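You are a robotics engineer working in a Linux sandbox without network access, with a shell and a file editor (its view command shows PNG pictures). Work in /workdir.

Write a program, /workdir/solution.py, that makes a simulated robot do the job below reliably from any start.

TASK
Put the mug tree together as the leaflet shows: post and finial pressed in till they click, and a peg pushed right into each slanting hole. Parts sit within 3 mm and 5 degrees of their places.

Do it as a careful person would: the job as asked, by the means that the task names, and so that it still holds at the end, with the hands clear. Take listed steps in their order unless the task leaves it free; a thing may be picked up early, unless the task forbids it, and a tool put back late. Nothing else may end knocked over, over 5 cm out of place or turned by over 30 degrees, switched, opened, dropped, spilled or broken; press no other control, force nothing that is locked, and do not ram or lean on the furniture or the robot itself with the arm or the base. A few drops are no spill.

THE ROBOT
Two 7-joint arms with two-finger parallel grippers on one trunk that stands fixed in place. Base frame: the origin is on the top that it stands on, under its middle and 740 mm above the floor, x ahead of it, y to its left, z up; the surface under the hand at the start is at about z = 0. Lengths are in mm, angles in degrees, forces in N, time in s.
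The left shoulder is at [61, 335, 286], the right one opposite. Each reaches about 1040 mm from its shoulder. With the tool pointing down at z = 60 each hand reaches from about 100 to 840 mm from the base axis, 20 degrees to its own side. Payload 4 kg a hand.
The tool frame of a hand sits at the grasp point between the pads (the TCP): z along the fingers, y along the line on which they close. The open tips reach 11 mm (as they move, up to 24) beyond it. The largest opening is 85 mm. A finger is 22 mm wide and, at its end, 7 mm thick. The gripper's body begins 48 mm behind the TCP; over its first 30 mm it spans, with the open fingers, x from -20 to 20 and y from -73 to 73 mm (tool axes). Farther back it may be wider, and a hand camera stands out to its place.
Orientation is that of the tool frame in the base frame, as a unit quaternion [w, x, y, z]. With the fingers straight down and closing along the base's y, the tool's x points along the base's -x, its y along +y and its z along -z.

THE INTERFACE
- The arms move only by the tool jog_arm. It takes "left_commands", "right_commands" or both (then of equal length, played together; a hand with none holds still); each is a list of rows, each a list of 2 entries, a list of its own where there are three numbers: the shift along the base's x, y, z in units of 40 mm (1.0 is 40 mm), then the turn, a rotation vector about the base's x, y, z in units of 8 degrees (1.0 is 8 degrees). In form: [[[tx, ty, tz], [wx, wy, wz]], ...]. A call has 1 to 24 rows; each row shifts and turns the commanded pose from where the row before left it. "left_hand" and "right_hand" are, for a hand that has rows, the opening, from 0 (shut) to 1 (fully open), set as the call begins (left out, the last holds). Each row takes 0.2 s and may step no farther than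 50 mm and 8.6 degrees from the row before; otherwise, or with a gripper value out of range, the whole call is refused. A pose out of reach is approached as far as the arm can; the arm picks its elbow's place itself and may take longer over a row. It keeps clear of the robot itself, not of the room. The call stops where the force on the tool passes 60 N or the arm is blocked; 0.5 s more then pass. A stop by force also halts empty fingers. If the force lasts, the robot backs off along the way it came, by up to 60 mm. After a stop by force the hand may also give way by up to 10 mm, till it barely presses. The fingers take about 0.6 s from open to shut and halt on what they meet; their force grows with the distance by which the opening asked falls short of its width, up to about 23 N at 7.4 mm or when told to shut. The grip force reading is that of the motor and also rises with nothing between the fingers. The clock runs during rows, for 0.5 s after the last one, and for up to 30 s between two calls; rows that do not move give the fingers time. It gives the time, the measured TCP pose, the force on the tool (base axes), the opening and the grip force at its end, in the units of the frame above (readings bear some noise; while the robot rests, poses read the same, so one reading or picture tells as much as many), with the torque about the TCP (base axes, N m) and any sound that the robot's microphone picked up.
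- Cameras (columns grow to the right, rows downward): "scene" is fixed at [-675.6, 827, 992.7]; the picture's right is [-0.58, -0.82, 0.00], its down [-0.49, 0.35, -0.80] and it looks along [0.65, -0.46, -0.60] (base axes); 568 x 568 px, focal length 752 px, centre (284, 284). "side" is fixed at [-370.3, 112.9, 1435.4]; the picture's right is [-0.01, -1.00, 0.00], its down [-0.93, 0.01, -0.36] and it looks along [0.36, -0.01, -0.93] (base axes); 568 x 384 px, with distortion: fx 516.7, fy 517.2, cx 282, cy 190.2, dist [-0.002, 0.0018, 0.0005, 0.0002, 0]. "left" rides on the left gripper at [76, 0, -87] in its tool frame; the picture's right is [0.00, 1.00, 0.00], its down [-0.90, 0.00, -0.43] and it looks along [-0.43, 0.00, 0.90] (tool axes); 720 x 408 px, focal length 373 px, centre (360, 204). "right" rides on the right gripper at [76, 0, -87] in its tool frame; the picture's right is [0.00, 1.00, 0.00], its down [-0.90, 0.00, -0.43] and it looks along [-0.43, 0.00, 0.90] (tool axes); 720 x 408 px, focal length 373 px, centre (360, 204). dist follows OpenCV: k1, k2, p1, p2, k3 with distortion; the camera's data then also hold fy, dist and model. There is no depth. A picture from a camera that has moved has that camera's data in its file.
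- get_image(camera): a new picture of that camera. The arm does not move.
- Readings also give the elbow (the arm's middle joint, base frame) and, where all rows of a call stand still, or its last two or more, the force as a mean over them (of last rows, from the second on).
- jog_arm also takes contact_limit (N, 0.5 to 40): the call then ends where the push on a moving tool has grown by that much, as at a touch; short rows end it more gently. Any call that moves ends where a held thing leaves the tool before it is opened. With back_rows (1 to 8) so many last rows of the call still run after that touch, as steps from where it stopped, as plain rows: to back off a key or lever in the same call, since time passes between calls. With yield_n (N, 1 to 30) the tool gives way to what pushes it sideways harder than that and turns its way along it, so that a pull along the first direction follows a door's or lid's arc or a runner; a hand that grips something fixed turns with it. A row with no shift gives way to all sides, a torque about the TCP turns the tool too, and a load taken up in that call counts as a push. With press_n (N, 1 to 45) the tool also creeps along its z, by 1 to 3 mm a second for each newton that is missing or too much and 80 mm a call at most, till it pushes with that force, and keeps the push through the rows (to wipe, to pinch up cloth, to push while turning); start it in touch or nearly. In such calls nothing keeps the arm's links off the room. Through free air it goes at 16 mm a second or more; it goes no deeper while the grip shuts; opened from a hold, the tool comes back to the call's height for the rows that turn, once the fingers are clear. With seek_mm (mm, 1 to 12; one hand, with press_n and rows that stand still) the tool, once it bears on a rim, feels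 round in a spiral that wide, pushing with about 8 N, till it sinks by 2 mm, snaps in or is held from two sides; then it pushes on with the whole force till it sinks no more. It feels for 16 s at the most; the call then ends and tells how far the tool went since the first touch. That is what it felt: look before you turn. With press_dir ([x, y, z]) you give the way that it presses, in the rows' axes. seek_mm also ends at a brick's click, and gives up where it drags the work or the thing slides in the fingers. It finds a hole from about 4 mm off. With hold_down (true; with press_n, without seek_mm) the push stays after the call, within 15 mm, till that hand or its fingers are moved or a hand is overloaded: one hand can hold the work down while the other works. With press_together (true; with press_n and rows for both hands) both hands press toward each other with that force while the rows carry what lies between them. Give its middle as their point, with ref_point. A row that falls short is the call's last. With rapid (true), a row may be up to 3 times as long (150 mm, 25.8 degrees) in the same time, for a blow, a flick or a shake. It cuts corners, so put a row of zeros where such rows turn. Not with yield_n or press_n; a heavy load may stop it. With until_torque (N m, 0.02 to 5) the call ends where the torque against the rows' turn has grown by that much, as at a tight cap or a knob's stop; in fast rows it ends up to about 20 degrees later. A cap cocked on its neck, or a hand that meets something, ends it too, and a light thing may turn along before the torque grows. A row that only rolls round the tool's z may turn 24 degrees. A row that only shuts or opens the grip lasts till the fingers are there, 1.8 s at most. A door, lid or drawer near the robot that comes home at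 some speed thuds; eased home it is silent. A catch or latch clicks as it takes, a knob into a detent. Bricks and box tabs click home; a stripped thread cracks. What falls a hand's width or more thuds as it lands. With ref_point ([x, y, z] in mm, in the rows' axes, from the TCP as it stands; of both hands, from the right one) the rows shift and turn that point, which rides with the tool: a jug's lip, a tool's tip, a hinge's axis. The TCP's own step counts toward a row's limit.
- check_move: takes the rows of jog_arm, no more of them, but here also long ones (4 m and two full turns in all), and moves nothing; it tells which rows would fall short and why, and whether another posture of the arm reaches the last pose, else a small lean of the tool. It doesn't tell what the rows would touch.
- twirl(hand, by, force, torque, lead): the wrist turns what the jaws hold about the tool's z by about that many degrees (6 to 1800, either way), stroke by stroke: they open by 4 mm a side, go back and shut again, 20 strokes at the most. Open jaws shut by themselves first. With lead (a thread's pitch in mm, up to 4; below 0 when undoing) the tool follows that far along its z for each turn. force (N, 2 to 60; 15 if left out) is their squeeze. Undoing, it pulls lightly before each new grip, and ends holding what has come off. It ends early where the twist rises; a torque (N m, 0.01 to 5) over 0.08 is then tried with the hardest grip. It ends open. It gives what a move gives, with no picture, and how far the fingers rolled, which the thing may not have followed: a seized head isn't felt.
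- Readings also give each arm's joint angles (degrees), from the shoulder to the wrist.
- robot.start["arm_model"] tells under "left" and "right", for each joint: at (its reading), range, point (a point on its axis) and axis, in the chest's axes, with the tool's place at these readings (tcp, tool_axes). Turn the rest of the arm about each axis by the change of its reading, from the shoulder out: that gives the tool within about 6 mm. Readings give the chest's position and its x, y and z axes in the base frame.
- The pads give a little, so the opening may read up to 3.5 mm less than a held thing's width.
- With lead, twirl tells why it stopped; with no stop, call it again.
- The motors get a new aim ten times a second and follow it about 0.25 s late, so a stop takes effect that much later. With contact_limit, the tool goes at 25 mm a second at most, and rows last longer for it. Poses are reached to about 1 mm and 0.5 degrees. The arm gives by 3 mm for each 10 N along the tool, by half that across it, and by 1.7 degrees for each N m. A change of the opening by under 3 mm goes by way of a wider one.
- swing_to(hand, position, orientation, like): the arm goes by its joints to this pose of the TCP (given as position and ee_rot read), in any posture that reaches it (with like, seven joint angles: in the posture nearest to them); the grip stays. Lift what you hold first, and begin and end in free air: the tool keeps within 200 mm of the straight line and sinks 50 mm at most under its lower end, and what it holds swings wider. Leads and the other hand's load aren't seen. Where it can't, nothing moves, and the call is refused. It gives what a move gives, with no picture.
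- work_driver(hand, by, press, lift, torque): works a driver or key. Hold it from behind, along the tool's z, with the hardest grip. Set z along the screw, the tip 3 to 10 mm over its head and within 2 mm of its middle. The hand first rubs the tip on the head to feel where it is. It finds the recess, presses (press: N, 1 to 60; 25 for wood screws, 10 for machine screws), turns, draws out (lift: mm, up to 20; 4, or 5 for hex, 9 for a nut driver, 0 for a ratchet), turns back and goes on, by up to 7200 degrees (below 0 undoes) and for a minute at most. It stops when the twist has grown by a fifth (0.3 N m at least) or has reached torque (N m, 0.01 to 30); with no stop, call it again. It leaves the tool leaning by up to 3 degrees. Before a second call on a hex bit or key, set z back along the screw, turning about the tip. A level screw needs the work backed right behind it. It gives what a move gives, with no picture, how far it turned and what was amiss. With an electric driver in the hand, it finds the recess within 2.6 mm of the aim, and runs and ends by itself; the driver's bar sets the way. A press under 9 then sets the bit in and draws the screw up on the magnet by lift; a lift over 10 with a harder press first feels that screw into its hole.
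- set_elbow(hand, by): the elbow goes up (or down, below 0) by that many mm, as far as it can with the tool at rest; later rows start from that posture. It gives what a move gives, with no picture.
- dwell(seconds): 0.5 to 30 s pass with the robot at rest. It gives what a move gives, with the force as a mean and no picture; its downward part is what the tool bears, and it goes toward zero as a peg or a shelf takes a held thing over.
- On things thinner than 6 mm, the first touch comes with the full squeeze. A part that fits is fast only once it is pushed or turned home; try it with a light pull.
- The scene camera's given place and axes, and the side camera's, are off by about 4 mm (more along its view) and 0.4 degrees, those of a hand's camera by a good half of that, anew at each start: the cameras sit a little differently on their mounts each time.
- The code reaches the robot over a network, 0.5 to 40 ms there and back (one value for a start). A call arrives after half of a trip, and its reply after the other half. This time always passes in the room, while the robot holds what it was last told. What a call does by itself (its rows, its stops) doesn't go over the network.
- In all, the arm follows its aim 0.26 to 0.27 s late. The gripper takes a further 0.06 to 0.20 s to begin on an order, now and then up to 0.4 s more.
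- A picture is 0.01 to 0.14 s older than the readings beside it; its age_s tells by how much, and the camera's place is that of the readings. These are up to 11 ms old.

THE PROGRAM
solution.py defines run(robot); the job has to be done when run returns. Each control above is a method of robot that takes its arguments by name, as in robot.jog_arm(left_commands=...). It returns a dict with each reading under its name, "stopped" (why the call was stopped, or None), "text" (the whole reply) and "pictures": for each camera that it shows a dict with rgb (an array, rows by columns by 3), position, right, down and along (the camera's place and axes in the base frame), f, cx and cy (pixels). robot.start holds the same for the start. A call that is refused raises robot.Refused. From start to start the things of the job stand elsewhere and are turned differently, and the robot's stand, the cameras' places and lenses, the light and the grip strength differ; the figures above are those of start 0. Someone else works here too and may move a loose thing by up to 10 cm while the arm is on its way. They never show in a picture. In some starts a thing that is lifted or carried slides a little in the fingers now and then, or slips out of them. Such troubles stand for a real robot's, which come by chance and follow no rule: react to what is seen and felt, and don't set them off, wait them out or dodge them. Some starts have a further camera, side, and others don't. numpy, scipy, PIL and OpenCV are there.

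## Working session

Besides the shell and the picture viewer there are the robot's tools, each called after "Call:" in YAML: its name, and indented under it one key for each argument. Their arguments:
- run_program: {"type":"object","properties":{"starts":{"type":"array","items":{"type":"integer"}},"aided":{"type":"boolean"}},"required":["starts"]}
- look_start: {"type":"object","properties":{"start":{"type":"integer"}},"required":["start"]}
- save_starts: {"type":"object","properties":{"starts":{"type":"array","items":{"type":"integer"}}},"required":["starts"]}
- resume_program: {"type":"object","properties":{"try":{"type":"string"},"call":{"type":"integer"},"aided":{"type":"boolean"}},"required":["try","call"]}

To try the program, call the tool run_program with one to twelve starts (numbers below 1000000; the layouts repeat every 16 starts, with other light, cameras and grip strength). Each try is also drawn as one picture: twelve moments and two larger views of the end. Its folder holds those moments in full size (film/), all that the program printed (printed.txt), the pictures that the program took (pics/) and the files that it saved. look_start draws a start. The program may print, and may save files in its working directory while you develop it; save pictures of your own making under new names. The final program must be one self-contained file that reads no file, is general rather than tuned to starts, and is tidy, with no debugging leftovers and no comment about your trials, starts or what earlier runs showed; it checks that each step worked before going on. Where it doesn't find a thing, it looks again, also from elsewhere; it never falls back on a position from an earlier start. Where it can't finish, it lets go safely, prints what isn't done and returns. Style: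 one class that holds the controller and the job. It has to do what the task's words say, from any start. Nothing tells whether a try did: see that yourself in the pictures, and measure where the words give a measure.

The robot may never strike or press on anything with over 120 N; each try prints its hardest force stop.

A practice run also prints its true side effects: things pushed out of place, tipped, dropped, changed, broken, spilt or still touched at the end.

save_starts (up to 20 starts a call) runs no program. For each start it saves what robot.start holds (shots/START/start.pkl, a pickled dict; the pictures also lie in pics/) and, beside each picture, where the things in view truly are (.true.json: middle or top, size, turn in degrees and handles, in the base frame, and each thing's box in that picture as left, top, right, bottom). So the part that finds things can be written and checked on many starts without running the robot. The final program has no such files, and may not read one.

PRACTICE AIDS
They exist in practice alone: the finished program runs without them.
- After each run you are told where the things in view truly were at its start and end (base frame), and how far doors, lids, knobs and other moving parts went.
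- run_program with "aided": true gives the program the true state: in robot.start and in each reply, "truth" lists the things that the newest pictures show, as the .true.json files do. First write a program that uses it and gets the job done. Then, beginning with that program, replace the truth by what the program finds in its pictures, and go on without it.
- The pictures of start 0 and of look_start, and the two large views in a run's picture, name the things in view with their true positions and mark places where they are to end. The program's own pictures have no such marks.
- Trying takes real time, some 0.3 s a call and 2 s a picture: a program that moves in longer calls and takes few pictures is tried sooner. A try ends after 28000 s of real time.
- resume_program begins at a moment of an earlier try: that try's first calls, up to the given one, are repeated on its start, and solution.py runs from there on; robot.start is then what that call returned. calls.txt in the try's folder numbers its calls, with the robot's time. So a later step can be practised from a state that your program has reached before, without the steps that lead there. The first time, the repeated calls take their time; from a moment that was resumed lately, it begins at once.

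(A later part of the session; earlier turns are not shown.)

```bash
cd /workdir && cat dev/see.py dev/find.py
```

```text
    # ---------------------------------------------------------------- pictures

    def look(self, hand):
        self.call('dwell', seconds=0.5)
        return self.view(hand, self.robot.get_image(camera=hand)['pictures'][hand])

    def view(self, hand, picture):
        """A hand camera's picture, sorted into kinds of stuff, with how far it sees before it meets the robot."""
        axes = Rotation.from_matrix(np.column_stack([picture['right'], picture['down'], picture['along']]))
        view = dict(hand=hand, given=rigid(axes.as_matrix(), picture['position']), focal=picture['f'],
                    centre=np.array([picture['cx'], picture['cy']]) - 0.5, rgb=picture['rgb'].astype(np.float32))
        smooth = cv2.GaussianBlur(view['rgb'], (0, 0), 0.7) + 2
        tint = np.log(smooth[..., ::2] / smooth[..., 1:2])
        if hand not in self.table_tint:
            cells = self.sample(np.dstack([tint, smooth[..., 1]]), self.project(view, CELLS[20:100, 130:330]))
            cells = cells[cells[..., 2] > 50][:, :2]
            blue = cells[:, 1] - cells[:, 0]
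            self.table_tint[hand] = np.median(cells[blue > np.percentile(blue, 90) - 0.12], axis=0)
        red, blue = np.moveaxis(tint - self.table_tint[hand], 2, 0)
        warm, yellow = red - 0.18, -0.17 - blue
        depth, hue = np.hypot(warm, yellow), np.degrees(np.arctan2(warm, yellow))
        lit = ramp(smooth.max(2), 25, 45)
        view['light'] = smooth.sum(2)
        view['table'] = ramp(np.hypot(red, blue), 0.14, 0.09) * lit
        view['paper'] = ramp(depth, 0.14, 0.09) * ramp(smooth[..., 1], 70, 100)
        view['cherry'] = ramp(depth, 0.25, 0.38) * ramp(abs(hue - 47), 12, 8) * lit
        view['oak'] = ramp(depth, 0.30, 0.38) * ramp(abs(hue - 31), 9, 5) * lit
        view['maple'] = ramp(abs(depth - 0.26), 0.16, 0.10) * ramp(abs(hue - 19), 15, 9) * lit
        fingers = hand_balls(self.opening(hand))
        robot = np.vstack([carry(self.tool(hand), fingers[fingers[:, 2] > -65]), self.arm_balls(hand)[:8],
                           self.arm_balls(self.other(hand), empty=True), *map(self.stand_balls, HANDS),
                           self.balls['mast'], rod((-90, 0, 100), (58, 0, 100), 32)])
        return self.veiled(dict(view, sight=np.full(lit.shape, 5000, np.float32)), robot)

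    def veiled(self, view, balls):
        """The view with its sight cut short where these balls are in the way."""
        balls, size = carry(np.linalg.inv(self.camera(view)), balls), view['sight'].shape[::-1]
        pixels = np.stack(np.meshgrid(*(np.arange(1.5, side, 4) for side in size)), 2)
        balls = balls[balls[:, 2] > -balls[:, 3]].astype(np.float32)
        along = unit(np.insert(pixels - view['centre'], 2, view['focal'], 2)).astype(np.float32) @ balls[:, :3].T
        chord = balls[:, 3] ** 2 - (balls[:, :3] ** 2).sum(1) + along ** 2
        sight = np.where((along > 0) & (chord > 0), along - np.sqrt(abs(chord)), 5000).min(2, initial=5000)
        return dict(view, sight=np.minimum(view['sight'], cv2.resize(sight, size, interpolation=cv2.INTER_NEAREST)))

    def camera(self, view):
        return view['given'] @ self.mount[view['hand']]

    def project(self, view, points):
        local = carry(np.linalg.inv(self.camera(view)), points)
        pixels = view['centre'] + view['focal'] * local[..., :2] / np.maximum(local[..., 2:], 20)
        return np.where(local[..., 2:] > 20, pixels, -99)

    @staticmethod
    def sample(image, pixels):
        flat = np.asarray(pixels, np.float32).reshape(-1, 2)
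        values = cv2.remap(image, np.resize(flat, (len(flat) // 1000 + 1, 1000, 2)), None, cv2.INTER_LINEAR)
        return values.reshape((-1,) + image.shape[2:])[:len(flat)].reshape(pixels.shape[:-1] + image.shape[2:])

    def look_up(self, view, kind, points):
        """How much of a kind of stuff shows at points, and whether the view could show these points at all."""
        pixels = self.project(view, points)
        seen = self.sample(view['sight'], pixels) > np.linalg.norm(points - self.camera(view)[:3, 3], axis=-1)
        return self.sample(view[kind], pixels) * seen, seen

    def edges(self, view, shape, frame, reach):
        """Points of the outline that the view should show, their normals and the pixels at which they were found."""
        edge, is_rim = outline(shape, carry(np.linalg.inv(frame), self.camera(view)[:3, 3]))
        points = carry(frame, edge[:, :3])
        pixels = self.project(view, points)
        normals = unit(self.project(view, points + 0.1 * edge[:, 3:] @ frame[:3, :3].T) - pixels)
        keep = np.unique(np.round(pixels / 3) @ (1, 5000), return_index=True)[1]
        keep = keep[self.look_up(view, 'light', points[keep])[1]]
        keep = keep[np.all(abs(pixels[keep] - view['centre']) < view['centre'] - 4, axis=1)]
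        distance = np.linalg.norm(points.mean(0) - self.camera(view)[:3, 3])
        points, pixels, normals, is_rim = points[keep], pixels[keep], normals[keep], is_rim[keep]
        reach = np.clip(reach * view['focal'] / distance, 2, 25)
        offsets = np.arange(-reach - 2, reach + 2.1, 0.5)
        lines, across = pixels[:, None] + offsets[:, None] * normals[:, None], normals[:, None, ::-1] * (1, -1)
        colour = np.mean([self.sample(view['rgb'], lines + side * across) for side in (-0.8, 0, 0.8)], 0)
        wood, light = self.sample(view[shape['wood']], lines), colour.sum(2) + 10
        step = np.linalg.norm(colour[:, 2:] - colour[:, :-2], axis=2)
        darker = ramp(light[:, 8:] / light[:, :-8], 0.75, 0.55)
        other = np.where(is_rim[:, None], darker, np.maximum(darker, 1 - wood[:, 8:]))
        peak = (step[:, 3:-3] >= step[:, 2:-4]) & (step[:, 3:-3] >= step[:, 4:-2])
        score = np.minimum(step[:, 3:-3], 40) * peak * wood[:, :-8] * other * (1 - 0.3 * abs(offsets[4:-4]) / reach)
        best, rows = score.argmax(1), np.arange(len(points))
        before, at, after = (step[rows, best + k] for k in (2, 3, 4))
        offset = offsets[best + 4] + 0.25 * (after - before) / np.maximum(2 * at - before - after, 1e-3)
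        found = score[rows, best] > 4
        return dict(points=points[found], normals=normals[found], at=(pixels + offset[:, None] * normals)[found],
                    rim=is_rim[found], expected=len(points), reach=reach)

    def misses(self, view, part, reach):
        """How far a body's outline is off in a view, and how that changes with the camera's mount and the body's pose."""
        mark = self.edges(view, part['shape'], part['frame'], reach)
        between = np.linalg.inv(self.camera(view)) @ part['pivot']
        points, normals = carry(np.linalg.inv(part['pivot']), mark['points']), mark['normals']
        local = carry(between, points)
        plane = local[:, :2] / local[:, 2:]
        pull = np.column_stack([normals, -(plane * normals).sum(1)]) * view['focal'] / local[:, 2:]
        own_pull = pull @ between[:3, :3]
        return dict(mark, miss=((view['centre'] + view['focal'] * plane - mark['at']) * normals).sum(1),
                    by_mount=-np.hstack([pull, np.radians(np.cross(local, pull))]),
                    by_body=np.column_stack([own_pull, np.radians(np.cross(points, own_pull)), np.ones(len(pull))]))

    def fit(self, views, bodies, reaches=(8, 5, 3, 1.5, 0.8), learn=False):
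        """Fit the bodies' outlines to the views, along with the cameras' mounts, looking so many mm for each edge.

        Gives their poses and the share of each outline that was found."""
        size, mounts, fitted = 12 + 7 * len(bodies), dict(self.mount), bodies
        prior = np.diag(np.concatenate([np.zeros(12)] + [np.append(part['doubt'], 0.4) ** -2.0 for part in bodies]))
        prior[:12, :12] = np.linalg.inv(self.mount_doubt)
        state = np.zeros(size)
        for reach in reaches:
            rows, expected = [], np.zeros(len(bodies))
            marks = []  # DEV
            for k, part, view in [(k, part, view) for k, part in enumerate(fitted) for view in part.get('views', views)]:
                mark, first = self.misses(view, part, reach), 6 * HANDS.index(view['hand'])
                jac = np.zeros((len(mark['miss']), size))
                jac[:, first:first + 6], jac[:, 12 + 7 * k:19 + 7 * k] = mark['by_mount'], mark['by_body']
                rows.append((jac, mark['miss'] + state[18 + 7 * k], np.where(mark['rim'], 2, 100 / max(len(jac), 25)),
                             np.full(len(jac), 0.3 * mark['reach'] + 0.3), np.full(len(jac), k)))
                expected[k] += mark['expected']
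                marks.append((view, mark))  # DEV
            jac, miss, trust, scale, owner = map(np.concatenate, zip(*rows))
            change = np.zeros(size)
            for _ in range(4):
                weighted = jac.T * trust / (1 + ((miss + jac @ change) / scale) ** 2) ** 2
                normal = prior + weighted @ jac
                change = -np.linalg.solve(normal, prior @ state + weighted @ miss)
            state += change
            self.mount = {hand: mounts[hand] @ nudge(state[6 * k:6 * k + 6]) for k, hand in enumerate(HANDS)}
            fitted = [displaced(part, state[12 + 7 * k:18 + 7 * k]) for k, part in enumerate(bodies)]
        shares = np.bincount(owner, abs(miss + jac @ change) < 1.2, len(bodies)) / np.maximum(expected, 30)
        self.dbg = dict(marks=marks, miss=miss + jac @ change, state=state, expected=expected, mount=self.mount, sd=np.sqrt(np.diag(np.linalg.inv(normal))))  # DEV
        if learn and shares.min() > 0.5:
            self.mount_doubt = np.linalg.inv(normal)[:12, :12] + np.diag(np.tile([0.25] * 3 + [0.05] * 3, 2) ** 2)
        else:
            self.mount = mounts
        return [part['frame'] for part in fitted], shares

    # ---------------------------------------------------------------- finding things

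    def match(self, views, shape, frames):
        """For each of many poses: how much more of the shape's wood shows inside its outline than around it."""
        heights = np.linspace(0.04, 0.96, 12) * shape['length']
        radii, axes = girth(shape, heights)[:, None], frames[:, None, :3, 2]
        spine = frames[:, None, :3, 3] + heights[:, None] * axes
        ends = frames[:, None, :3, 3] + np.repeat([-5, shape['length'] + 5], 3)[:, None] * axes
        sums = np.zeros((2, 2, len(frames)))
        for view in views:
            side = unit(np.cross(axes, spine - self.camera(view)[:3, 3]))
            inside = np.hstack([spine + way * radii * side for way in (-0.65, 0.65)])
            around = np.hstack([spine + way * (1.15 * radii + 3) * side for way in (-1, 1)] + [ends])
            sums += [np.sum(self.look_up(view, shape['wood'], points), 2) for points in (inside, around)]
        return sums[0, 0] / np.maximum(sums[0, 1], 10) - sums[1, 0] / np.maximum(sums[1, 1], 1)

    def search(self, views, part, widen=1.0, tries=150):
        """The body at the pose that matches best within its doubt, and how well that matches."""
        best = np.zeros(6)
        for scale in np.array([1, 0.5, 0.25]) * widen:
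            changes = np.vstack([best, best + self.random.normal(0, scale, (tries, 6)) * part['doubt']])
            scores = self.match(views, part['shape'], displaced(part, changes)['frame'])
            scores -= 0.02 * np.linalg.norm(changes / part['doubt'], axis=1)
            best = changes[scores.argmax()]
        return displaced(part, best), scores.max()

    def agreement(self, views, kind, height, least=2):
        """For each cell of the map, the share of the views that show this stuff at that height over it."""
        total, count = np.sum([self.look_up(view, kind, CELLS + height * Z) for view in views], 0)
        return total / np.maximum(count, least)

    def find_foot(self, views, ground):
        radius = np.hypot(*np.mgrid[-16:17, -16:17]) * CELL
        disc, ring = radius < 60, abs(radius - 75) < 5
        cherry = self.agreement(views, 'cherry', 12, len(views) / 3)
        score = cv2.filter2D(cherry, -1, disc / disc.sum() - 0.5 * ring / ring.sum()) * ground
        return CELLS.reshape(-1, 3)[score.argmax()] if score.max() > 0.4 else None

    def chart(self, views):
        """Map the walls and the leaflets; gives the heights of all else on the table, and where that may be."""
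        def shown(kind, height):
            return np.any([self.look_up(view, kind, CELLS + height * Z)[0] > 0.7 for view in views], 0)

        def patches(mask, least):
            labels = ndimage.label(ndimage.binary_opening(mask))[0]
            return (np.bincount(labels.ravel())[labels] * CELL ** 2 > least) & (labels > 0)

        self.bare |= patches(shown('table', 0), 20000)
        self.paper |= shown('paper', 0)
        xs, ys = (np.percentile(values, (0.1, 99.9)) for values in CELLS[self.bare, :2].T)
        self.fence(xs[1], *ys)
        x, y = CELLS[..., 0], CELLS[..., 1]
        table = (x > xs[0] + 10) & (y > ys[0] + 10) & (y < ys[1] - 10)
        leaflets = patches(self.paper & ~self.bare & table & (x > xs[0] + 200) & (x < xs[1] - 20), 8000)
        behind = ndimage.grey_closing(np.cumsum(np.cumsum(leaflets, 0) > 0, 0) * CELL, (1, 41))
        self.leaflets = np.clip((behind - CELL / 2) / np.tan(np.radians(LEAFLET_LEAN)), 0, LEAFLET_HEIGHT)
        heights = np.full(x.shape, 80.0)
        for height in (60, 40, 20, 0):
            heights[shown('table', height) | shown('paper', height) | (shown('oak', height) & (height > 0))] = height
        ground = table & (behind == 0)
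        return ndimage.grey_opening(heights * ground, 2), ground

    def fence(self, front, right, left):
        """Widen the space that is known to be free of walls."""
        self.bounds = np.maximum(self.bounds, (front, -right, left))
        for name, outward, bound in zip(('front', 'right', 'left'), (X, -Y, Y), self.bounds):
            self.solids[name] = -np.append(outward, bound)[None]

    def set_relief(self, heights):
        """Tabulate the distance from the leaflets and from the low things that are no part of the tree."""
        for name in ['tree', *self.loose]:
            balls = self.balls.get(name, np.zeros((0, 4)))
            for ball in balls[balls[:, 2] < 80]:
                under = np.linalg.norm(CELLS[..., :2] - ball[:2], axis=2) < ball[3] + 7
                heights = np.where(under, 0, heights)
        levels = np.arange(0, LEAFLET_HEIGHT + 3 * CELL, CELL)
        free = levels + CELL / 2 > np.maximum(heights, self.leaflets)[..., None]
        self.relief = (ndimage.distance_transform_edt(free, CELL) - 0.6 * CELL).astype(np.float32)

    def candidates(self, views, shape, ground):
        """Likely poses of parts of a shape that stand or lie on this ground, each with how well it fits."""
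        length, thick = shape['length'], shape['profile'][1].max()
        for height, standing in ((min(0.8 * length, 85), True), (thick, False), (thick + 15, False)):
            labels, count = ndimage.label((self.agreement(views, shape['wood'], height) > 0.6) & ground, np.ones((3, 3)))
            for points in (CELLS[labels == label + 1] for label in range(count)):
                centre = points.mean(0)
                if standing:
                    guesses = [body(shape, rigid(at=centre + 3 * Z), rigid(at=centre), (4, 4, 3, 0.7, 0.7, 0.1))]
                elif len(points) * CELL ** 2 > 0.4 * length * thick:
                    along = np.linalg.svd(points - centre, full_matrices=False)[2][0]
                    pivots = [pose(centre + height * Z, way, Z) for way in (along, -along)]
                    guesses = [body(shape, pivot @ rigid(at=-length / 2 * Z), pivot, (3, 4, length / 12, 6, 4, 0.1))
                               for pivot in pivots]
                else:
                    continue
                for guess, score in (self.search(views, guess, tries=60) for guess in guesses):
                    if score > 0.25:
                        (frame,), (share,) = self.fit(views, [guess], (6, 4, 2))
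                        yield share + score / 2 + 0.1 * standing, frame

    def find_parts(self, views, ground):
        """Find the loose parts that are still wanted."""
        ground = ground & (np.linalg.norm(CELLS - self.tree[:3, 3] * (1, 1, 0), axis=2) > 69)
        wanted = [STEPS[step]['shape']['name'] for step in STEPS if step not in self.done]
        for part in [*self.held.values(), *self.loose.values()]:
            if part['shape']['name'] in wanted:
                wanted.remove(part['shape']['name'])
        found = [(score, shape, frame) for shape in (POST, PEG, FINIAL) if shape['name'] in wanted
                 for score, frame in self.candidates(views, shape, ground)]
        for score, shape, frame in sorted(found, key=lambda entry: -entry[0]):
            balls = carry(frame, shape['balls'])
            known = np.vstack([self.balls[name] for name in ['tree', *self.loose]])
            apart = cdist(balls[:, :3], known[:, :3]) - known[:, 3]
            if score > 0.65 and shape['name'] in wanted and apart.min() > -2 and balls[:, 2].min() > 0:
                wanted.remove(shape['name'])
                self.note(f"{shape['name']} {len(self.loose)}", shape, frame)
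        self.square_pegs()
        return not wanted

    def square_pegs(self):
        """Pegs that stand in their board are taken to be turned like its rows."""
        pegs = [part for part in self.loose.values() if part['shape'] is PEG and part['frame'][2, 2] > 0.95]
        steps = [complex(*(a['frame'] - b['frame'])[:2, 3]) for a, b in itertools.combinations(pegs, 2)]
        row = np.degrees(np.angle(sum(step ** 4 for step in steps if abs(np.log(abs(step) / 76)) > 0.2 and abs(step) < 114))) / 4
        for peg in pegs:
            peg['frame'] = pose(peg['frame'][:3, 3], peg['frame'][:3, 2], bearing(row))

    def forget(self, name):
        self.loose.pop(name, None)
        self.balls.pop(name, None)

    def note(self, name, shape, frame):
        self.loose[name], self.balls[name] = dict(shape=shape, frame=frame), carry(frame, shape['balls'])

    # ---------------------------------------------------------------- the tree

    def hole(self, step, tree=None):
        return (self.tree if tree is None else tree) @ STEPS[step]['hole']

    def seat(self, step, tree=None):
        return self.hole(step, tree) @ rigid(at=-STEPS[step]['depth'] * Z)

    def rest(self, step):
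        """The pose in which a step's part comes to rest."""
        return self.seat(step) @ rigid(turn(Y, -(LEAST_SAG + 0.2) * (step in PEG_STEPS)))

    def filled(self):
        """The steps whose holes have a part in them, whether it sits well or not."""
        return self.done | (self.loose.keys() & STEPS.keys())

    def set_tree(self, frame):
        self.tree = frame
        parts = [carry(self.rest(step), STEPS[step]['shape']['balls']) for step in self.done - {'post'}]
        self.balls['tree'] = np.vstack([carry(frame, (TRUNK if 'post' in self.done else FOOT)['balls']), *parts])

    def tree_body(self, tilt=0.1):
        """The tree as it stands, with its open holes."""
        shape = TRUNK if 'post' in self.done else FOOT
        for step in set(STEPS if 'post' in self.done else ['post']) - self.filled():
            if not any(self.inside(hand, step) for hand in self.held):
                shape = drilled(shape, [STEPS[step]['hole']], STEPS[step]['radius'])
        upright = pose(self.tree[:3, 3] * (1, 1, 0), Z, self.tree[:3, 0])
        return body(shape, upright, upright, (4, 4, 0.2, tilt, tilt, 3))

    def find_turn(self, views, span):
        """The tree's pose at the turn within a span that shows the most holes or pegs where they belong."""
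        angles = np.arange(-span, span + 1, 1.5)
        trees, scores = spun(self.tree, angles), -abs(angles) / 1000
        for view, step in itertools.product(views, PEG_STEPS):
            holes = self.hole(step, trees)
            mouths, outward = holes[:, :3, 3], unit(holes[:, :3, 2] * (1, 1, 0))
            facing = ramp((unit(self.camera(view)[:3, 3] - mouths) * outward).sum(1), 0.15, 0.4)
            inside = self.look_up(view, 'light', carry(holes, [(0, 0, 0), (0, 3, 0), (0, -3, 0)]))[0]
            around = np.minimum(*(self.look_up(view, 'light', mouths + rise * Z)[0] for rise in (-10, 10)))
            scores += facing * ramp(inside / (around[:, None] + 1), 0.8, 0.4).mean(1) * (inside.min(1) > 0)
            if step in self.filled():
                scores += self.look_up(view, 'maple', carry(holes, [(-0.09 * z, 0, z) for z in (15, 30, 45, 60)]))[0].mean(1) / 2
        if scores.max() < 0.4:
            raise Failed('the holes of the post are not to be seen')
        return trees[ndimage.uniform_filter1d(scores, 3).argmax()]

    def locate_tree(self, views, span=0, learn=False):
        """Fit the tree near where it is thought to be, first looking for its turn within a span of degrees."""
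        if span and 'post' in self.done:
            (self.tree,), _ = self.fit(views, [dict(self.tree_body(), shape=TRUNK)], (12, 6, 3))
            self.tree = self.find_turn(views, span)
        (frame,), (share,) = self.fit(views, [self.tree_body()], learn=learn)
        if share < 0.35:
            raise Failed('the tree is not where it was')
        self.set_tree(frame)

    def past_tree(self, views):
        """The views without what the foot and the post hide."""
        return [self.veiled(view, carry(self.tree, (TRUNK if 'post' in self.done else FOOT)['balls'])) for view in views]

    def in_hole(self, views, step):
        """The pose of the part that is in a step's hole, if one is."""
        seat, lean = self.rest(step), 3 if step in PEG_STEPS else 0.7
        views = self.past_tree(views)
        guess, score = self.search(views, body(STEPS[step]['shape'], seat, seat, (0.5, 0.5, 4, lean, lean, 0.1)))
        (frame,), (share,) = self.fit(views, [guess], (4, 2, 1, 0.7))
        return pose(frame[:3, 3], frame[:3, 2], seat[:3, 0]) if score > 0.25 and share > 0.35 else None

    def short_of(self, step, frame):
        """How far a part is from the bottom of a step's hole."""
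        return (frame - self.seat(step))[:3, 3] @ self.seat(step)[:3, 2]

    def aside(self, step, frame):
        """By how many degrees a peg points to the side of its hole's axis."""
        return np.degrees(frame[:3, 2] @ self.hole(step)[:3, 1])

    def judge(self, step, frame):
        """Count a step as done if its part, seen at this pose, sits well; else note the part for touching up."""
        good, roll = step in self.done, 0.0
        self.done.discard(step)
        self.forget(step)
        if frame is not None:
            if step in PEG_STEPS:
                sag, aside = SLANT - np.degrees(np.arcsin(frame[2, 2])), self.aside(step, frame)
                good = sag < 3.85 and np.hypot(sag, min(abs(aside), 0.75 * sag)) < 4.35
                roll = (FACET / 2 - 0.5) * np.sqrt(ramp(sag, LEAST_SAG, MOST_SAG)) * np.sign(aside + 1)
            if good and self.short_of(step, frame) < 1.8:
                self.done.add(step)
            else:
                self.note(step, STEPS[step]['shape'], frame @ rigid(turn(Z, roll)))
        self.set_tree(self.tree)
```

```bash
cd /workdir && cat dev/job.py
```

```text
    # ---------------------------------------------------------------- looking round

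    def free_hands(self):
        return [hand for hand in HANDS if hand not in self.held]

    def overview(self, hand, middle, spread, height, views):
        """A view of the table from high up near some y, from a place unlike those of the earlier views."""
        eyes = self.random.uniform((100, -spread, height), (400, spread, height + 80), (250, 3)) + middle * Y
        tools = np.array([viewpoint(eye, np.array([190, 0.4 * eye[1] + 0.6 * middle, 0]), bearing(angle))
                          for eye, angle in zip(eyes, self.random.uniform(0, 360, len(eyes)))])
        apart = cdist(eyes, [(0, 0, 0)] + [view['given'][:3, 3] for view in views]).min(1)
        self.go_to_any(hand, tools, abs(tools[:, 0, 1]) - np.minimum(apart, 250) / 150, 'look over the table')
        return self.look(hand)

    def watch(self, hand, target, distance, across, sweep=np.zeros((0, 4))):
        """A view of a point from the side, square to some directions, and clear of balls that the other hand will sweep."""
        ways = np.array([bearing(angle, rise) for angle in range(0, 360, 15) for rise in (8, 20, 33, 46, 60)])
        sights = np.insert(target + np.linspace(25, distance, 16)[:, None] * ways[:, None], 3, 0, 2)
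        partner = np.vstack([self.arm_balls(self.other(hand), empty=True), sweep])
        upright = np.hypot(*(target - self.tree[:3, 3])[:2]) < BARREL
        ways = ways[self.room(sights, np.vstack([partner, *map(self.stand_balls, HANDS)]), ['tree'] * int(upright)) > 8]
        square = (unit(ways * (1, 1, 0)) @ unit(np.reshape(across, (-1, 3)) * (1, 1, 0)).T) ** 2
        tools = [viewpoint(target + (distance + extra) * way, target, up) for way in ways for extra in (0, 70)
                 for up in (Z, -Z, np.cross(Z, way), np.cross(way, Z))]
        penalties = 2 * (ways[:, 2] ** 2 + square.sum(1))[:, None] + np.repeat((0, 0.4), 4)
        joints, costs = self.rate(hand, np.array(tools)[:, None], self.riders(hand), 15, (), partner)
        self.swing_to_best(hand, joints, costs + penalties.ravel(), 'watch from the side')
        return self.look(hand)

    def inspect(self):
        """Look the tree over from several sides, and take stock of what sits well in its holes."""
        views, middle = [], self.tree[:3, 3] + 160 * Z
        for hand in (2 * self.free_hands())[:2]:
            for _ in range(2 if self.done - {'post'} else 1):
                views.append(self.watch(hand, middle, 280, [view['given'][:3, 3] - middle for view in views]))
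            self.park(hand)
        self.locate_tree(views, 180, learn=True)
        frames = {step: self.in_hole(views, step) for step in list(STEPS)[1:]}
        asides = [self.aside(step, frames[step]) for step in PEG_STEPS if frames[step] is not None]
        if len(asides) > 3:
            self.tree = self.tree @ rigid(turn(Z, -np.mean(asides) / np.cos(np.radians(SLANT))))
        for step, frame in frames.items():
            self.judge(step, frame)

    def survey(self):
        """Find the foot and all loose parts afresh, and map what is in the way."""
        views, middle, inspected = [], 0, False
        if self.tree is None:
            views = [self.overview(hand, self.arms[hand]['points'][0, 1], 30, 560, []) for hand in HANDS]
            foot = self.find_foot(views, self.chart(views)[1])
            self.tree = None if foot is None else rigid(at=foot)
        for name in self.loose.keys() - PEG_STEPS:
            self.forget(name)
        for offset in (0, 0, 350, -350):
            middle = middle if self.tree is None else self.tree[1, 3]
            for hand in self.free_hands():
                self.park(self.other(hand))
                for _ in range(4):
                    views.append(self.overview(hand, middle + offset, 330, 440, views))
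            self.park(hand)
            heights, ground = self.chart(views)
            if (foot := self.find_foot(views, ground)) is None:
                continue
            self.set_tree(pose(foot, Z, None if self.tree is None else self.tree[:3, 0]))
            self.locate_tree(views, learn=True)
            if 'post' in self.done and not inspected:
                self.inspect()
            elif not inspected and (frame := self.in_hole(views, 'post')) is not None:
                self.note('post', POST, frame)
            inspected = True
            complete = self.find_parts(views, ground)
            self.set_relief(heights)
            if complete:
                return
        if not inspected:
            raise Failed('the foot is not to be found')

    # ---------------------------------------------------------------- picking up

    def insertions(self, step, hold, tree=None):
        """Tracks that bring a part from some way out into a step's hole and draw back, at each turn about its axis."""
        tools = [self.offered(step, np.arange(0, 360, FACET), out, tree) @ hold for out in (FAR, -STEPS[step]['depth'])]
        return np.stack(tools + [backed(tools[-1])], 1)

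    def rate_insertions(self, hand, step, hold, width, tracks):
        """Postures and costs for such tracks, with the other arm taken to be out of the way."""
        balls = STEPS[step]['shape']['balls']
        outside = carry(np.linalg.inv(hold), balls[balls[:, 2] > STEPS[step]['depth'] + 25])
        return self.rate(hand, tracks, np.vstack([hand_balls(width + 20), outside]), 3, [step], np.zeros((0, 4)))

    def plan_pick(self, hand, step):
        """Ways for a hand to take a part for a step, with their first postures and costs."""
        shape, plans, onward = STEPS[step]['shape'], [], {}
        names = [step] if step in self.loose else [name for name in self.loose.keys() - STEPS if self.loose[name]['shape'] is shape]
        for name, (rank, (height, width, leans)) in itertools.product(sorted(names), enumerate(shape['grasps'])):
            frame = self.loose[name]['frame']
            lying = frame[2, 2] < 0.4
            if rank and not lying:
                continue
            opening = width + (9 if lying else 20)
            own = np.vstack([hand_balls(opening), hand_balls(width)[:12]])
            frames = spun(frame, np.arange(0, 360, 6 if lying else FACET))
            for (k, lean), back in itertools.product(enumerate(leans), (0, 4, 8, 12, 15, 17.5) if lying else (0,)):
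                hold, lift = grasp(height, lean, back), LIFT * (Z if lying else frame[:3, 2]) * (name != step)
                tools = frames @ hold
                last = self.offered(step, self.roll_for(step, frames), -STEPS[step]['depth']) @ hold if name == step else shifted(tools, lift)
                joints, costs = self.rate(hand, np.stack([backed(tools), tools, last], 1), own, 1, [name])
                if np.isfinite(costs.min()) and name != step and (rank, lean) not in onward:
                    onward[rank, lean] = self.rate_insertions(hand, step, hold, width, self.insertions(step, hold))[1].min()
                best = costs.argmin()
                cost = costs[best] + 0.1 * k + back / 20 + 2 * (lying and not rank) + onward.get((rank, lean), 0)
                plans.append(dict(name=name, shape=shape, hand=hand, grasp=hold, width=width, opening=opening,
                                  frame=frames[best], lift=lift, joints=joints[best], cost=cost))
        return plans

    def fetch(self, step):
        """Take a part for a step with the hand that can best put it in; gives that hand."""
        plans = [plan for hand in HANDS for plan in self.plan_pick(hand, step)]
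        if not plans:
            raise Failed(f'no loose part is to be found for the {step}')
        first = min(plans, key=lambda plan: plan['cost'])
        hand = first['hand']
        plans = [plan for plan in plans if plan['hand'] == hand]
        self.grip(hand, first['opening'])
        plan = plans[self.swing_to_best(hand, *([plan[key] for plan in plans] for key in ('joints', 'cost')), f'take the {step}')]
        if plan['name'] == step:
            views = self.watch_hole(hand, step, plan['frame'] @ plan['grasp'], plan['opening'])
            self.locate_tree(views)
            frame = self.in_hole(views, step)
        else:
            middle = rigid(at=carry(plan['frame'], plan['shape']['length'] / 2 * Z))
            (frame,), (share,) = self.fit(self.past_tree([self.look(hand)]),
                                          [body(plan['shape'], plan['frame'], middle, (3, 3, 0.7, 0.7, 0.7, 2))])
            frame = frame if share > 0.35 else None
        if frame is None:
            raise Failed(f"the {plan['shape']['name']} is not where it was")
        frame = pose(frame[:3, 3], frame[:3, 2], plan['frame'][:3, 0])
        self.grip(hand, plan['opening'])
        try:
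            self.jog(hand, backed(frame @ plan['grasp']))
            self.jog(hand, frame @ plan['grasp'], 1.0, 10, contact_limit=8)
            self.take(hand, plan, frame)
        except Failed:
            self.release(hand, plan['opening'])
            raise
        self.forget(plan['name'])
        if plan['name'] != step:
            self.move(hand, 0.35 * plan['lift'], step=5)
            self.move(hand, 0.65 * plan['lift'], step=15)
            self.measure(hand, [self.look(hand)])
        return hand

    def take(self, hand, part, frame):
        """Close the fingers on a part that is at this pose."""
        if abs(self.grip(hand, 0) - part['width'] + 1) > 4:
            raise Failed(f"the fingers missed the {part['shape']['name']}")
        self.held[hand] = dict(part, grasp=np.linalg.inv(frame) @ self.tool(hand))

    def carried(self, hand):
        return self.tool(hand) @ np.linalg.inv(self.held[hand]['grasp'])

    def measure(self, hand, views, tilt=None):
        """See how the part sits between the fingers; given a doubt of the tree's tilt, also how the tree stands."""
        part, before = self.held[hand], self.carried(hand)
        guess = dict(body(part['shape'], before, self.tool(hand), (2.5, 0.7, 2.5, 1.5, 5, 1.5)), views=self.past_tree(views))
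        for widen, tries in ((0.5, 100), (4, 600)):
            bodies = [self.search(guess['views'], guess, widen, tries)[0]] + ([self.tree_body(tilt)] if tilt else [])
            frames, shares = self.fit(views, bodies, (5, 3, 1.5, 0.8))
            if shares[0] > 0.45:
                break
        if self.opening(hand) < 5 or shares[0] < 0.3:
            raise Failed(f"the {part['shape']['name']} is not to be seen in the hand")
        part['grasp'] = np.linalg.inv(pose(frames[0][:3, 3], frames[0][:3, 2], before[:3, 0])) @ self.tool(hand)
        if tilt:
            if shares[1] < 0.3:
                raise Failed('the tree is not where it was')
            self.set_tree(frames[1])

    def put_back(self, hand):
        """Set the held part down where it was taken from."""
        part = self.held[hand]
        tools = spun(part['frame'], np.arange(0, 360, 10)) @ part['grasp']
        tracks = np.stack([shifted(tools, part['lift']), tools, backed(tools)], 1)
        k = self.swing_to_best(hand, *self.rate(hand, tracks, hand_balls(part['opening']), -2), 'put the part down')
        self.rows(hand, *gap(self.tool(hand), tools[k]), 10, contact_limit=5)
        self.release(hand, part['opening'])
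        self.note(part['name'], part['shape'], part['frame'])

    # ---------------------------------------------------------------- turning the tree

    def effort(self, trees):
        """For poses of the tree, how hard the worst of the open peg holes is to reach."""
        steps, hold, here, costs = [step for step in PEG_STEPS if step not in self.filled()], grasp(76, 30), self.tree, []
        tracks = np.vstack([self.insertions(step, hold, tree) for tree in trees for step in steps])
        self.balls['tree'] = carry(trees[0], TRUNK['balls'])
        for hand in HANDS:
            costs.append(self.rate_insertions(hand, steps[0], hold, 16, tracks)[1].reshape(len(trees), len(steps), -1).min(2))
        self.set_tree(here)
        return np.min(costs, 0).max(1)

    def best_stand(self):
        """The turn and the shift of the tree that bring its open holes within easy reach."""
        angles = np.array(sorted(range(-90, 90, 15), key=abs))
        stands = np.vstack([self.stand_balls(hand) for hand in HANDS])
        for shift in [0 * X] + [35 * bearing(angle) for angle in range(0, 360, 60)]:
            tree = shifted(self.tree, shift)
            if shift.any() and self.room(carry(shifted(tree, 8 * Z), FOOT['balls']), stands, ['tree', 'table']) < 0:
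                continue
            costs = self.effort(spun(tree, angles)) + 0.3 * (angles != 0) + abs(angles) / 600
            if np.isfinite(costs.min()):
                return angles[costs.argmin()], shift
        raise Failed('the holes of the post are out of reach')

    def turn_tree(self):
        """Lift the tree by its neck and set it down turned, if some hole is hard to reach as it stands."""
        if self.effort([self.tree])[0] < (3 if self.done - {'post'} else 1.4):
            return
        angle, shift = self.best_stand()
        if not angle and not shift.any():
            return
        grips = spun(pose(self.tree[:3, 3] + (TOP - 2) * Z, -Z), np.arange(0, 360, 30))
        moves = [shifted(grips @ rigid(turn(Z, -share * angle)), share * shift) for share in np.linspace(0, 1, 4)]
        tracks = np.stack([backed(grips), *moves, backed(moves[-1])], 1)
        rated = {hand: self.rate(hand, tracks, hand_balls(44), 3, ['tree']) for hand in self.free_hands()}
        hand = min(rated, key=lambda hand: rated[hand][1].min())
        self.grip(hand, 44)
        first = grips[self.swing_to_best(hand, *rated[hand], 'turn the tree')]
        self.locate_tree([self.look(hand)])
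        try:
            self.jog(hand, rigid(first[:3, :3], self.tree[:3, 3] + (TOP - 2) * Z), 1.0, 10, contact_limit=8)
            if not 24 < self.grip(hand, 0) < 32:
                raise Failed('the fingers missed the neck of the post')
            hold = np.linalg.inv(self.tool(hand)) @ self.tree
            self.move(hand, 4 * Z)
            self.move(hand, shift, angle * Z, 18)
            self.move(hand, -5 * Z, step=2)
            self.set_tree(self.tool(hand) @ hold)
        finally:
            self.release(hand, 44)
        self.inspect()

    # ---------------------------------------------------------------- putting in

    def offered(self, step, rolls, out, tree=None):
        """Poses of a part, at its angle of rest and at some rolls, with its tip on its hole's axis before the mouth."""
        lean = np.linalg.inv(self.seat(step)) @ self.rest(step)
        return spun(self.hole(step, tree) @ rigid(at=out * Z) @ lean, rolls)

    def roll_for(self, step, frames):
        """The rolls in a step's hole that are nearest to those of these poses; a peg's has an edge at the bottom."""
        x = frames[:, :3, 0] @ self.hole(step)[:3, :3]
        rolls = np.degrees(np.arctan2(x[:, 1], x[:, 0]))
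        return FACET * np.round(rolls / FACET) if step in PEG_STEPS else rolls

    def lined_up(self, hand, step, out):
        """The nearest tool pose that offers the held part to its hole, this far before the mouth."""
        return self.offered(step, self.roll_for(step, self.carried(hand)[None]), out)[0] @ self.held[hand]['grasp']

    def watch_hole(self, hand, step, home, opening):
        """Set the other camera where it sees from the side how a hand goes to a home pose; gives both cameras' views."""
        own, hole = self.look(hand), self.hole(step)
        across = hole[:3, 2] if step in PEG_STEPS else own['given'][:3, 3] - hole[:3, 3]
        sweep = np.vstack([carry(tool, hand_balls(opening)) for tool in (home, backed(home))])
        return [own, self.watch(self.other(hand), carry(hole, 25 * Z), 190, across, sweep)]

    def both_views(self, at_once=False):
        if not at_once:
            self.call('dwell', seconds=0.5)
        return [self.view(hand, self.robot.get_image(camera=hand)['pictures'][hand]) for hand in HANDS]

    def offer(self, hand, step):
        """Bring the part just before its hole and line it up by sight."""
        part = self.held[hand]
        self.swing_to_best(hand, *self.rate_insertions(hand, step, part['grasp'], part['width'],
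                                                       self.insertions(step, part['grasp'])), f'put in the {step}')
        self.measure(hand, self.watch_hole(hand, step, self.lined_up(hand, step, -STEPS[step]['depth']), part['opening']), 0.1)
        for _ in range(3):
            self.jog(hand, self.lined_up(hand, step, NEAR), 1.5, 10, contact_limit=6)
            self.measure(hand, self.both_views(), 0.1)
            shift, spin = gap(self.tool(hand), self.lined_up(hand, step, NEAR))
            if np.linalg.norm(shift) < 3 and np.linalg.norm(spin) < 2:
                break
        self.jog(hand, self.lined_up(hand, step, NEAR), 0.7, 10)

    def press(self, hand, step):
        """Press the post or the finial down; tells whether it clicked."""
        self.heard = ''
        for depth in (self.short_of(step, self.carried(hand)) + 2.5, 2, 2):
            if self.rows(hand, -depth * Z, step=3, contact_limit=12) or 'snap' in self.heard:
                break
        self.rows(hand, np.clip(self.now[hand + '_force'][2] / 2 - 1, 0, 8) * Z)
        return 'snap' in self.heard

    def slide(self, hand, step):
        """Slide a peg home in one brisk move; tells whether it went in."""
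        depth, was_inside = STEPS[step]['depth'], self.inside(hand, step)
        self.move(hand, *gap(self.tool(hand), self.lined_up(hand, step, -depth - 0.4)), 18 if was_inside else 5)
        if not was_inside:
            self.measure(hand, self.both_views(at_once=True), 1.0)
        tip = carry(np.linalg.inv(self.hole(step)), self.carried(hand)[:3, 3])
        self.set_tree(pose(self.tree[:3, 3] * (1, 1, 0), Z, self.tree[:3, 0]))
        return np.hypot(*tip[:2]) < 2.5 and tip[2] < 4 - depth

    def insert(self, hand, step):
        """Put the held part right into its hole and let go, drawing back and aiming anew where it catches."""
        try:
            for _ in range(4):
                if not self.inside(hand, step):
                    self.offer(hand, step)
                if (self.slide if step in PEG_STEPS else self.press)(hand, step):
                    return self.release(hand, self.held[hand]['opening'])
                self.draw_out(hand, step)
            raise Failed(f'the {step} will not go in')
        except Failed:
            if hand in self.held and self.inside(hand, step, FAR / 2):
                self.draw_out(hand, step)
            raise

    def inside(self, hand, step, out=0.0):
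        """Whether the held part's tip is in a step's hole, or less than so far before it."""
        tip = carry(np.linalg.inv(self.hole(step)), self.carried(hand)[:3, 3])
        return np.hypot(*tip[:2]) < 15 and -30 < tip[2] < out

    def draw_out(self, hand, step):
        way = self.hole(step)[:3, 2]
        self.rows(hand, max(FAR + STEPS[step]['depth'] - self.short_of(step, self.carried(hand)), 0) * way, step=2.5)

    def carry_out(self, step):
        """One step of the leaflet, from picking up its part to seeing how it sits."""
        for hand in list(self.held):
            if self.held[hand]['shape'] is not STEPS[step]['shape'] or step in self.loose:
                self.put_back(hand)
        if step in PEG_STEPS and step not in self.loose:
            self.turn_tree()
        hand = next(iter(self.held), None) or self.fetch(step)
        self.insert(hand, step)
        self.done.add(step)
        self.set_tree(self.tree)
        if step in PEG_STEPS:
            views = self.both_views()
            self.locate_tree(views)
            self.judge(step, self.in_hole(views, step))
        self.stand_back()
        if step not in PEG_STEPS or step not in self.filled() or self.done >= set(PEG_STEPS):
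            self.inspect()

    # ---------------------------------------------------------------- the job

    def stand_back(self):
        """Bring both hands out of the way, keeping hold of a part that is carried."""
        self.held = {hand: part for hand, part in self.held.items() if self.opening(hand) > 5}
        if self.tree is None:
            for hand in HANDS:
                self.rows(hand, max(10, 400 - self.tool(hand)[2, 3]) * Z, step=45)
            balls = np.vstack([self.arm_balls(hand) for hand in HANDS] + [self.stand_balls(hand) + (400, 0, 0, 100) for hand in HANDS])
            low, high = (balls[:, :2] - balls[:, 3:]).min(0) - 25, (balls[:, :2] + balls[:, 3:]).max(0) + 25
            self.fence(high[0], low[1], high[1])
            return
        for hand in sorted(HANDS, key=lambda hand: -self.tool(hand)[2, 3]):
            self.park(hand)
            if hand not in self.held and self.opening(hand) < 80:
                self.grip(hand, 85)

    def assemble(self):
        setbacks, attempts = Counter(), Counter()
        while len(self.done) < len(STEPS) and max(setbacks.values(), default=0) < 5:
            try:
                self.stand_back()
                self.survey()
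                while step := next((step for step in STEPS if step not in self.done and attempts[step] < 6), None):
                    self.carry_out(step)
                    attempts[step] += 1
                break
            except Failed as failure:
                print(f'Looking again, since {failure}.')
                setbacks[len(self.done)] += 1
        for action in [partial(self.put_back, hand) for hand in self.held] + [self.stand_back]:
            try:
                action()
            except Failed as failure:
                print(f'Could not clear away, since {failure}.')
        missing = [step for step in STEPS if step not in self.done]
        print(f"Not done: {', '.join(missing)}." if missing else 'The mug tree is put together.')
```

```bash
cd /workdir && cat dev/dbg.py dev/tail.py dev/ck.py dev/res.py dev/edit.py
```

```text
# ---- development helpers
import time, pickle, traceback, os
np.set_printoptions(precision=2, suppress=True, linewidth=200)
LOG=open('log.txt','w'); LOOKS=open('looks.pkl','wb')
def log(*a): print(*a,file=LOG,flush=True)
def extra(r): return [l for l in r['text'].split('\n') if not l.startswith(('left_','right_','chest','time_s')) and 'joints allow' not in l]
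def tr(r,n='m'): return [(t['name'][-4:],t['centre'],t['yaw'],t['tilt']) for t in r.get('truth',[]) if t['name'].startswith(('mug','maple')) and n in t['name']]
def brief(F): return f"{F[:3,3].round(1)} el {np.degrees(np.arcsin(np.clip(F[2,2],-1,1))):.1f} az {np.degrees(np.arctan2(F[1,2],F[0,2])):.1f} yaw {np.degrees(np.arctan2(F[1,0],F[0,0])):.1f}"
class Dev(MugTree):
    ncall=0; nfit=0; quiet=0; depth=0
    def call(s,c,**a):
        r=super().call(c,**a); s.ncall+=1
        if c=='dwell': return r
        h=a.get('hand') or ('left' if 'left_commands' in a else 'right')
        d=''
        if c=='swing_to' and abs(s.joints(h)-a['like']).max()>8: d=f"dq {s.joints(h)-a['like']}"
        log('   ',s.ncall,c[:5],h[0],*[f'{k}={float(v):.2f}' for k,v in a.items() if k not in('hand','position','orientation','like') and 'commands' not in k],f"t={r['time_s']}",r[h+'_position'],'F',r[h+'_force'],'o',r[h+'_opening'],'q',np.round(s.joints(h)).astype(int).tolist(),d,extra(r) or '')
        return r
    def fit(s,views,bodies,*a,**k):
        fr,sh=super().fit(views,bodies,*a,**k)
        if s.quiet: return fr,sh
        s.nfit+=1
        for j,(b,F) in enumerate(zip(bodies,fr)):
            c=carry(F,b['shape']['length']/2*Z); T=[t for t in s.now.get('truth',[]) if b['shape']['name'] in t['name'] and t['name'].startswith('m')]
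            if b['shape']['name']=='tree': c=carry(F,126*Z); T=[t for t in s.now.get('truth',[]) if t['name']=='mug tree post']
            t=min(T,key=lambda t:np.linalg.norm(c-t['centre'])) if T else None
            log(f"  fit{s.nfit}",[v['n'] for v in views][:3],b['shape']['name'],brief(F),f"share {sh[j]:.2f}/{s.dbg['expected'][j]:.0f}",'d',s.dbg['state'][12+7*j:18+7*j],t and f"err {(c-t['centre']).round(1)} {t['tilt']} {t['yaw']}")
        if len(views)<=3:
            out=[]; keep=s.mount; s.mount=s.dbg['mount']
            for v in views:
                im=v['rgb'].astype(np.uint8)[...,::-1].copy(); im[v['sight']<150]//=2
                for (w,m),es in zip(s.dbg['marks'],np.split(s.dbg['miss'],np.cumsum([len(m['miss']) for _,m in s.dbg['marks']]))):
                    if w['n']==v['n']:
                        for q,e in zip(m['at']+es[:,None]*m['normals'],es): cv2.circle(im,tuple(int(round(x*16)) for x in q),12,(0,255,0) if abs(e)<1.2 else (0,0,255),-1,cv2.LINE_AA,4)
                out.append(im)
            s.mount=keep; cv2.imwrite(f'fit{s.nfit:03d}.jpg',np.hstack(out))
        return fr,sh
    def candidates(s,views,shape,ground):
        s.quiet=1; r=sorted(super().candidates(views,shape,ground),key=lambda r:-r[0]); s.quiet=0
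        log('  cand',shape['name'],[(round(float(a),2),F[:3,3].round().tolist(),round(float(F[2,2]),1)) for a,F in r[:8]]); return r
    def swing_to_best(s,h,j,c,p):
        log('  best',h,p,np.sort(c)[:3],np.isfinite(c).sum(),len(c)); return super().swing_to_best(h,j,c,p)
    def view(s,h,p):
        v=super().view(h,p); s.ncall+=1; v['n']=s.ncall
        pickle.dump(dict(n=s.ncall,hand=h,now={k:x for k,x in s.now.items() if k!='pictures'},given=v['given'],state={k:getattr(s,k) for k in('mount','mount_doubt','tree','done','table_tint')},held={k:(p['shape']['name'],p['grasp']) for k,p in s.held.items()}),LOOKS); LOOKS.flush()
        return v
    def measure(s,h,v,tilt=None):
        super().measure(h,v,tilt)
        if tilt: log('  tip',carry(np.linalg.inv(s.hole(s.step)),s.carried(h)[:3,3]),'lean',np.degrees((np.linalg.inv(s.hole(s.step))@s.carried(h))[:2,2]),'tree tilt',np.degrees(s.tree[:2,2]))
    def in_hole(s,v,step):
        s.quiet=len(v)>2 or len(s.done)<2 and step!=getattr(s,'step',0); F=super().in_hole(v,step); s.quiet=0
        if F is None: return F
        return F
    def judge(s,step,F):
        super().judge(step,F)
        if F is None: return
        R=np.linalg.inv(s.seat(step))@F; c=carry(F,44.5*Z); T=[t for t in s.now.get('truth',[]) if t['name']=='maple peg' and np.linalg.norm(c-t['centre'])<8]; r=''
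        if T and step in PEG_STEPS:
            h=bearing(T[0]['yaw']); x=(h-Z*(h@F[:3,2])/F[2,2])@pose(c,F[:3,2],s.hole(step)[:3,0])[:3,:3]
            r=f"TRUE tilt {T[0]['tilt']} roll {(np.degrees(np.arctan2(x[1],x[0]))+15)%30-15:+.1f} tree {[round((t['yaw']-np.degrees(np.arctan2(s.tree[1,0],s.tree[0,0]))+90)%180-90,1) for t in s.now['truth'] if t['name']=='mug tree post']}".replace('np.float64','')
        log('  judge',step,'OK ' if step in s.done else 'BAD',R[:3,3].round(1),f'sag {-np.degrees(R[0,2]):.2f} aside {np.degrees(R[1,2]):+.2f}',r)
    def effort(s,t):
        r=super().effort(t); log('  effort',r); return r
def traced(name):
    f=getattr(Dev,name)
    def g(s,*a,**k):
        t=time.process_time(); log('>',name,*[x for x in a if isinstance(x,str)],f"call {s.ncall} t={s.now['time_s']}")
        try: return f(s,*a,**k)
        except Failed as e:
            if not hasattr(e,'told'): log('FAILED',name,e); e.told=1
            raise
        finally:
            if name in('survey','carry_out'): log('<',name,f'cpu {time.process_time()-t:.1f}')
    setattr(Dev,name,g)
for n in 'survey inspect fetch put_back turn_tree offer slide press draw_out carry_out'.split(): traced(n)
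def run(robot):
    s=Dev(robot); t=time.time()
    try: s.assemble()
    except Exception: log(traceback.format_exc()); print(traceback.format_exc()[-600:])
    log('END',sorted(s.done),time.time()-t,time.process_time(),tr(s.now))
_co=Dev.carry_out
def _carry_out(s,step):
    d={k:v for k,v in s.__dict__.items() if k not in('robot','now','dbg','relief')}; d['relief']=s.relief.astype(np.float16)
    d['loose']={k:dict(p,shape=p['shape']['name']) for k,p in s.loose.items()}; d['held']={k:dict(p,shape=p['shape']['name']) for k,p in s.held.items()}
    import gzip; s.step=step
    if CHECK: pickle.dump(d,gzip.open(f'ck{s.ncall}.gz','wb',1))
    return _co(s,step)
Dev.carry_out=_carry_out; CHECK=False
def rolls(r):
    T=r.get('truth',[]); p=[t for t in T if t['name']=='mug tree post']
    if not p: return ''
    c=np.array(p[0]['centre']); o={}
    for t in T:
        d=np.array(t['centre'])-c
        if t['name']=='maple peg' and np.hypot(*d[:2])<47 and t['centre'][2]>100:
            az=np.degrees(np.arctan2(d[1],d[0])); k=int(round((az-p[0]['yaw'])/60))%6; e=np.radians(t['yaw']-p[0]['yaw']-60*k)
            o[(0,2,4,1,3,5)[k]]=f"{t['tilt']}/{(np.degrees(np.arctan2(np.sin(e),-np.cos(e)/np.cos(np.radians(t['tilt']))))+15)%30-15:+3.0f}"
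    return f"t={r['time_s']:.0f} yaw {p[0]['yaw']:.0f} "+' '.join(o.get(k,'  --  ') for k in range(6))


def run(robot):
    MugTree(robot).assemble()
CHECK=True
CHECK=True
def run(robot):
    import gzip
    class R: pass
    s=Dev.__new__(Dev); s.robot,s.now=robot,robot.start; t=time.time()
    s.__dict__.update(pickle.load(gzip.open(RESUME,'rb'))); s.relief=s.relief.astype(np.float32)
    for d in (s.loose,s.held):
        for p in d.values(): p['shape']=globals()[p['shape'].upper()]
    sb,sv=s.stand_back,s.survey
    def once(name):
        def f(): del s.__dict__[name]
        s.__dict__[name]=f
    once('stand_back'); once('survey')
    try: s.assemble()
    except Exception: log(traceback.format_exc()); print(traceback.format_exc()[-600:])
    log('END',sorted(s.done),time.time()-t,time.process_time(),tr(s.now))
import re
def sub(f,a,b,n=1):
    f='/workdir/dev/'+f; s=open(f).read(); assert s.count(a)>=1,(f,a); open(f,'w').write(s.replace(a,b) if n==0 else s.replace(a,b,n))
def method(f,name,new):
    f='/workdir/dev/'+f; s=open(f).read(); m=re.search(r'    def '+name+r'\(.*?(?=\n\n    (def|#|@)|\n*\Z)',s,re.S); assert m,name
    open(f,'w').write(s[:m.start()]+new.strip('\n')+s[m.end():] if new else s[:m.start()]+s[m.end()+2:])
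```

Call:
run_program:
  starts: [0]
  aided: true

```text
start 0: the program ran to its end; ended at 1161 s after 616 calls; force stops 0; side effects: none; picture: runs/029_start0/film.png
truly, at the start (base frame, mm): mug tree foot middle [175.0, 17.0, 11.0], turned 95.0 degrees; maple peg middle [3.0, 221.0, 45.0], turned -81.0 degrees; maple peg middle [11.0, 167.0, 45.0], turned -81.0 degrees; maple peg middle [57.0, 229.0, 45.0], turned -81.0 degrees; maple peg middle [65.0, 176.0, 45.0], turned -81.0 degrees; maple peg middle [111.0, 238.0, 45.0], turned -81.0 degrees; maple peg middle [120.0, 184.0, 45.0], turned -81.0 degrees; mug tree post middle [232.0, -262.0, 120.0], turned 161.0 degrees; maple finial middle [0.0, -144.0, 24.0], turned -46.0 degrees; leaflet middle [447.0, 570.0, 133.0], turned -90.0 degrees; leaflet middle [427.0, -17.0, 133.0], turned -83.0 degrees; yellow pen blank middle [255.0, 420.0, 40.0], turned -90.0 degrees; end bushing middle [207.0, 420.0, 27.0], turned -90.0 degrees; purple pen blank middle [255.0, 720.0, 44.0], turned -90.0 degrees; right peg board middle [183.0, 420.0, 20.0], turned -90.0 degrees; black spacer middle [159.0, 420.0, 25.0], turned -90.0 degrees
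truly, at the end (base frame, mm): mug tree foot middle [180.0, 21.0, 11.0], turned 51.0 degrees; maple peg middle [145.0, 45.0, 165.0], turned 52.0 degrees; maple peg middle [215.0, -4.0, 165.0], turned 70.0 degrees; maple peg middle [219.0, 39.0, 219.0], turned -109.0 degrees; maple peg middle [141.0, 3.0, 220.0], turned -66.0 degrees; maple peg middle [185.0, 64.0, 111.0], turned -144.0 degrees; maple peg middle [176.0, -21.0, 111.0], turned -20.0 degrees; mug tree post middle [180.0, 21.0, 126.0], turned 85.0 degrees; maple finial middle [180.0, 21.0, 260.0], turned -22.0 degrees; yellow pen blank middle [255.0, 420.0, 40.0], turned -90.0 degrees; leaflet middle [447.0, 570.0, 133.0], turned -90.0 degrees; end bushing middle [207.0, 420.0, 27.0], turned -90.0 degrees; black spacer middle [159.0, 420.0, 25.0], turned -90.0 degrees; knurled mandrel nut middle [198.0, 345.0, 8.0], turned -90.0 degrees; right peg board middle [183.0, 420.0, 20.0], turned -90.0 degrees
The mug tree is put together.
```

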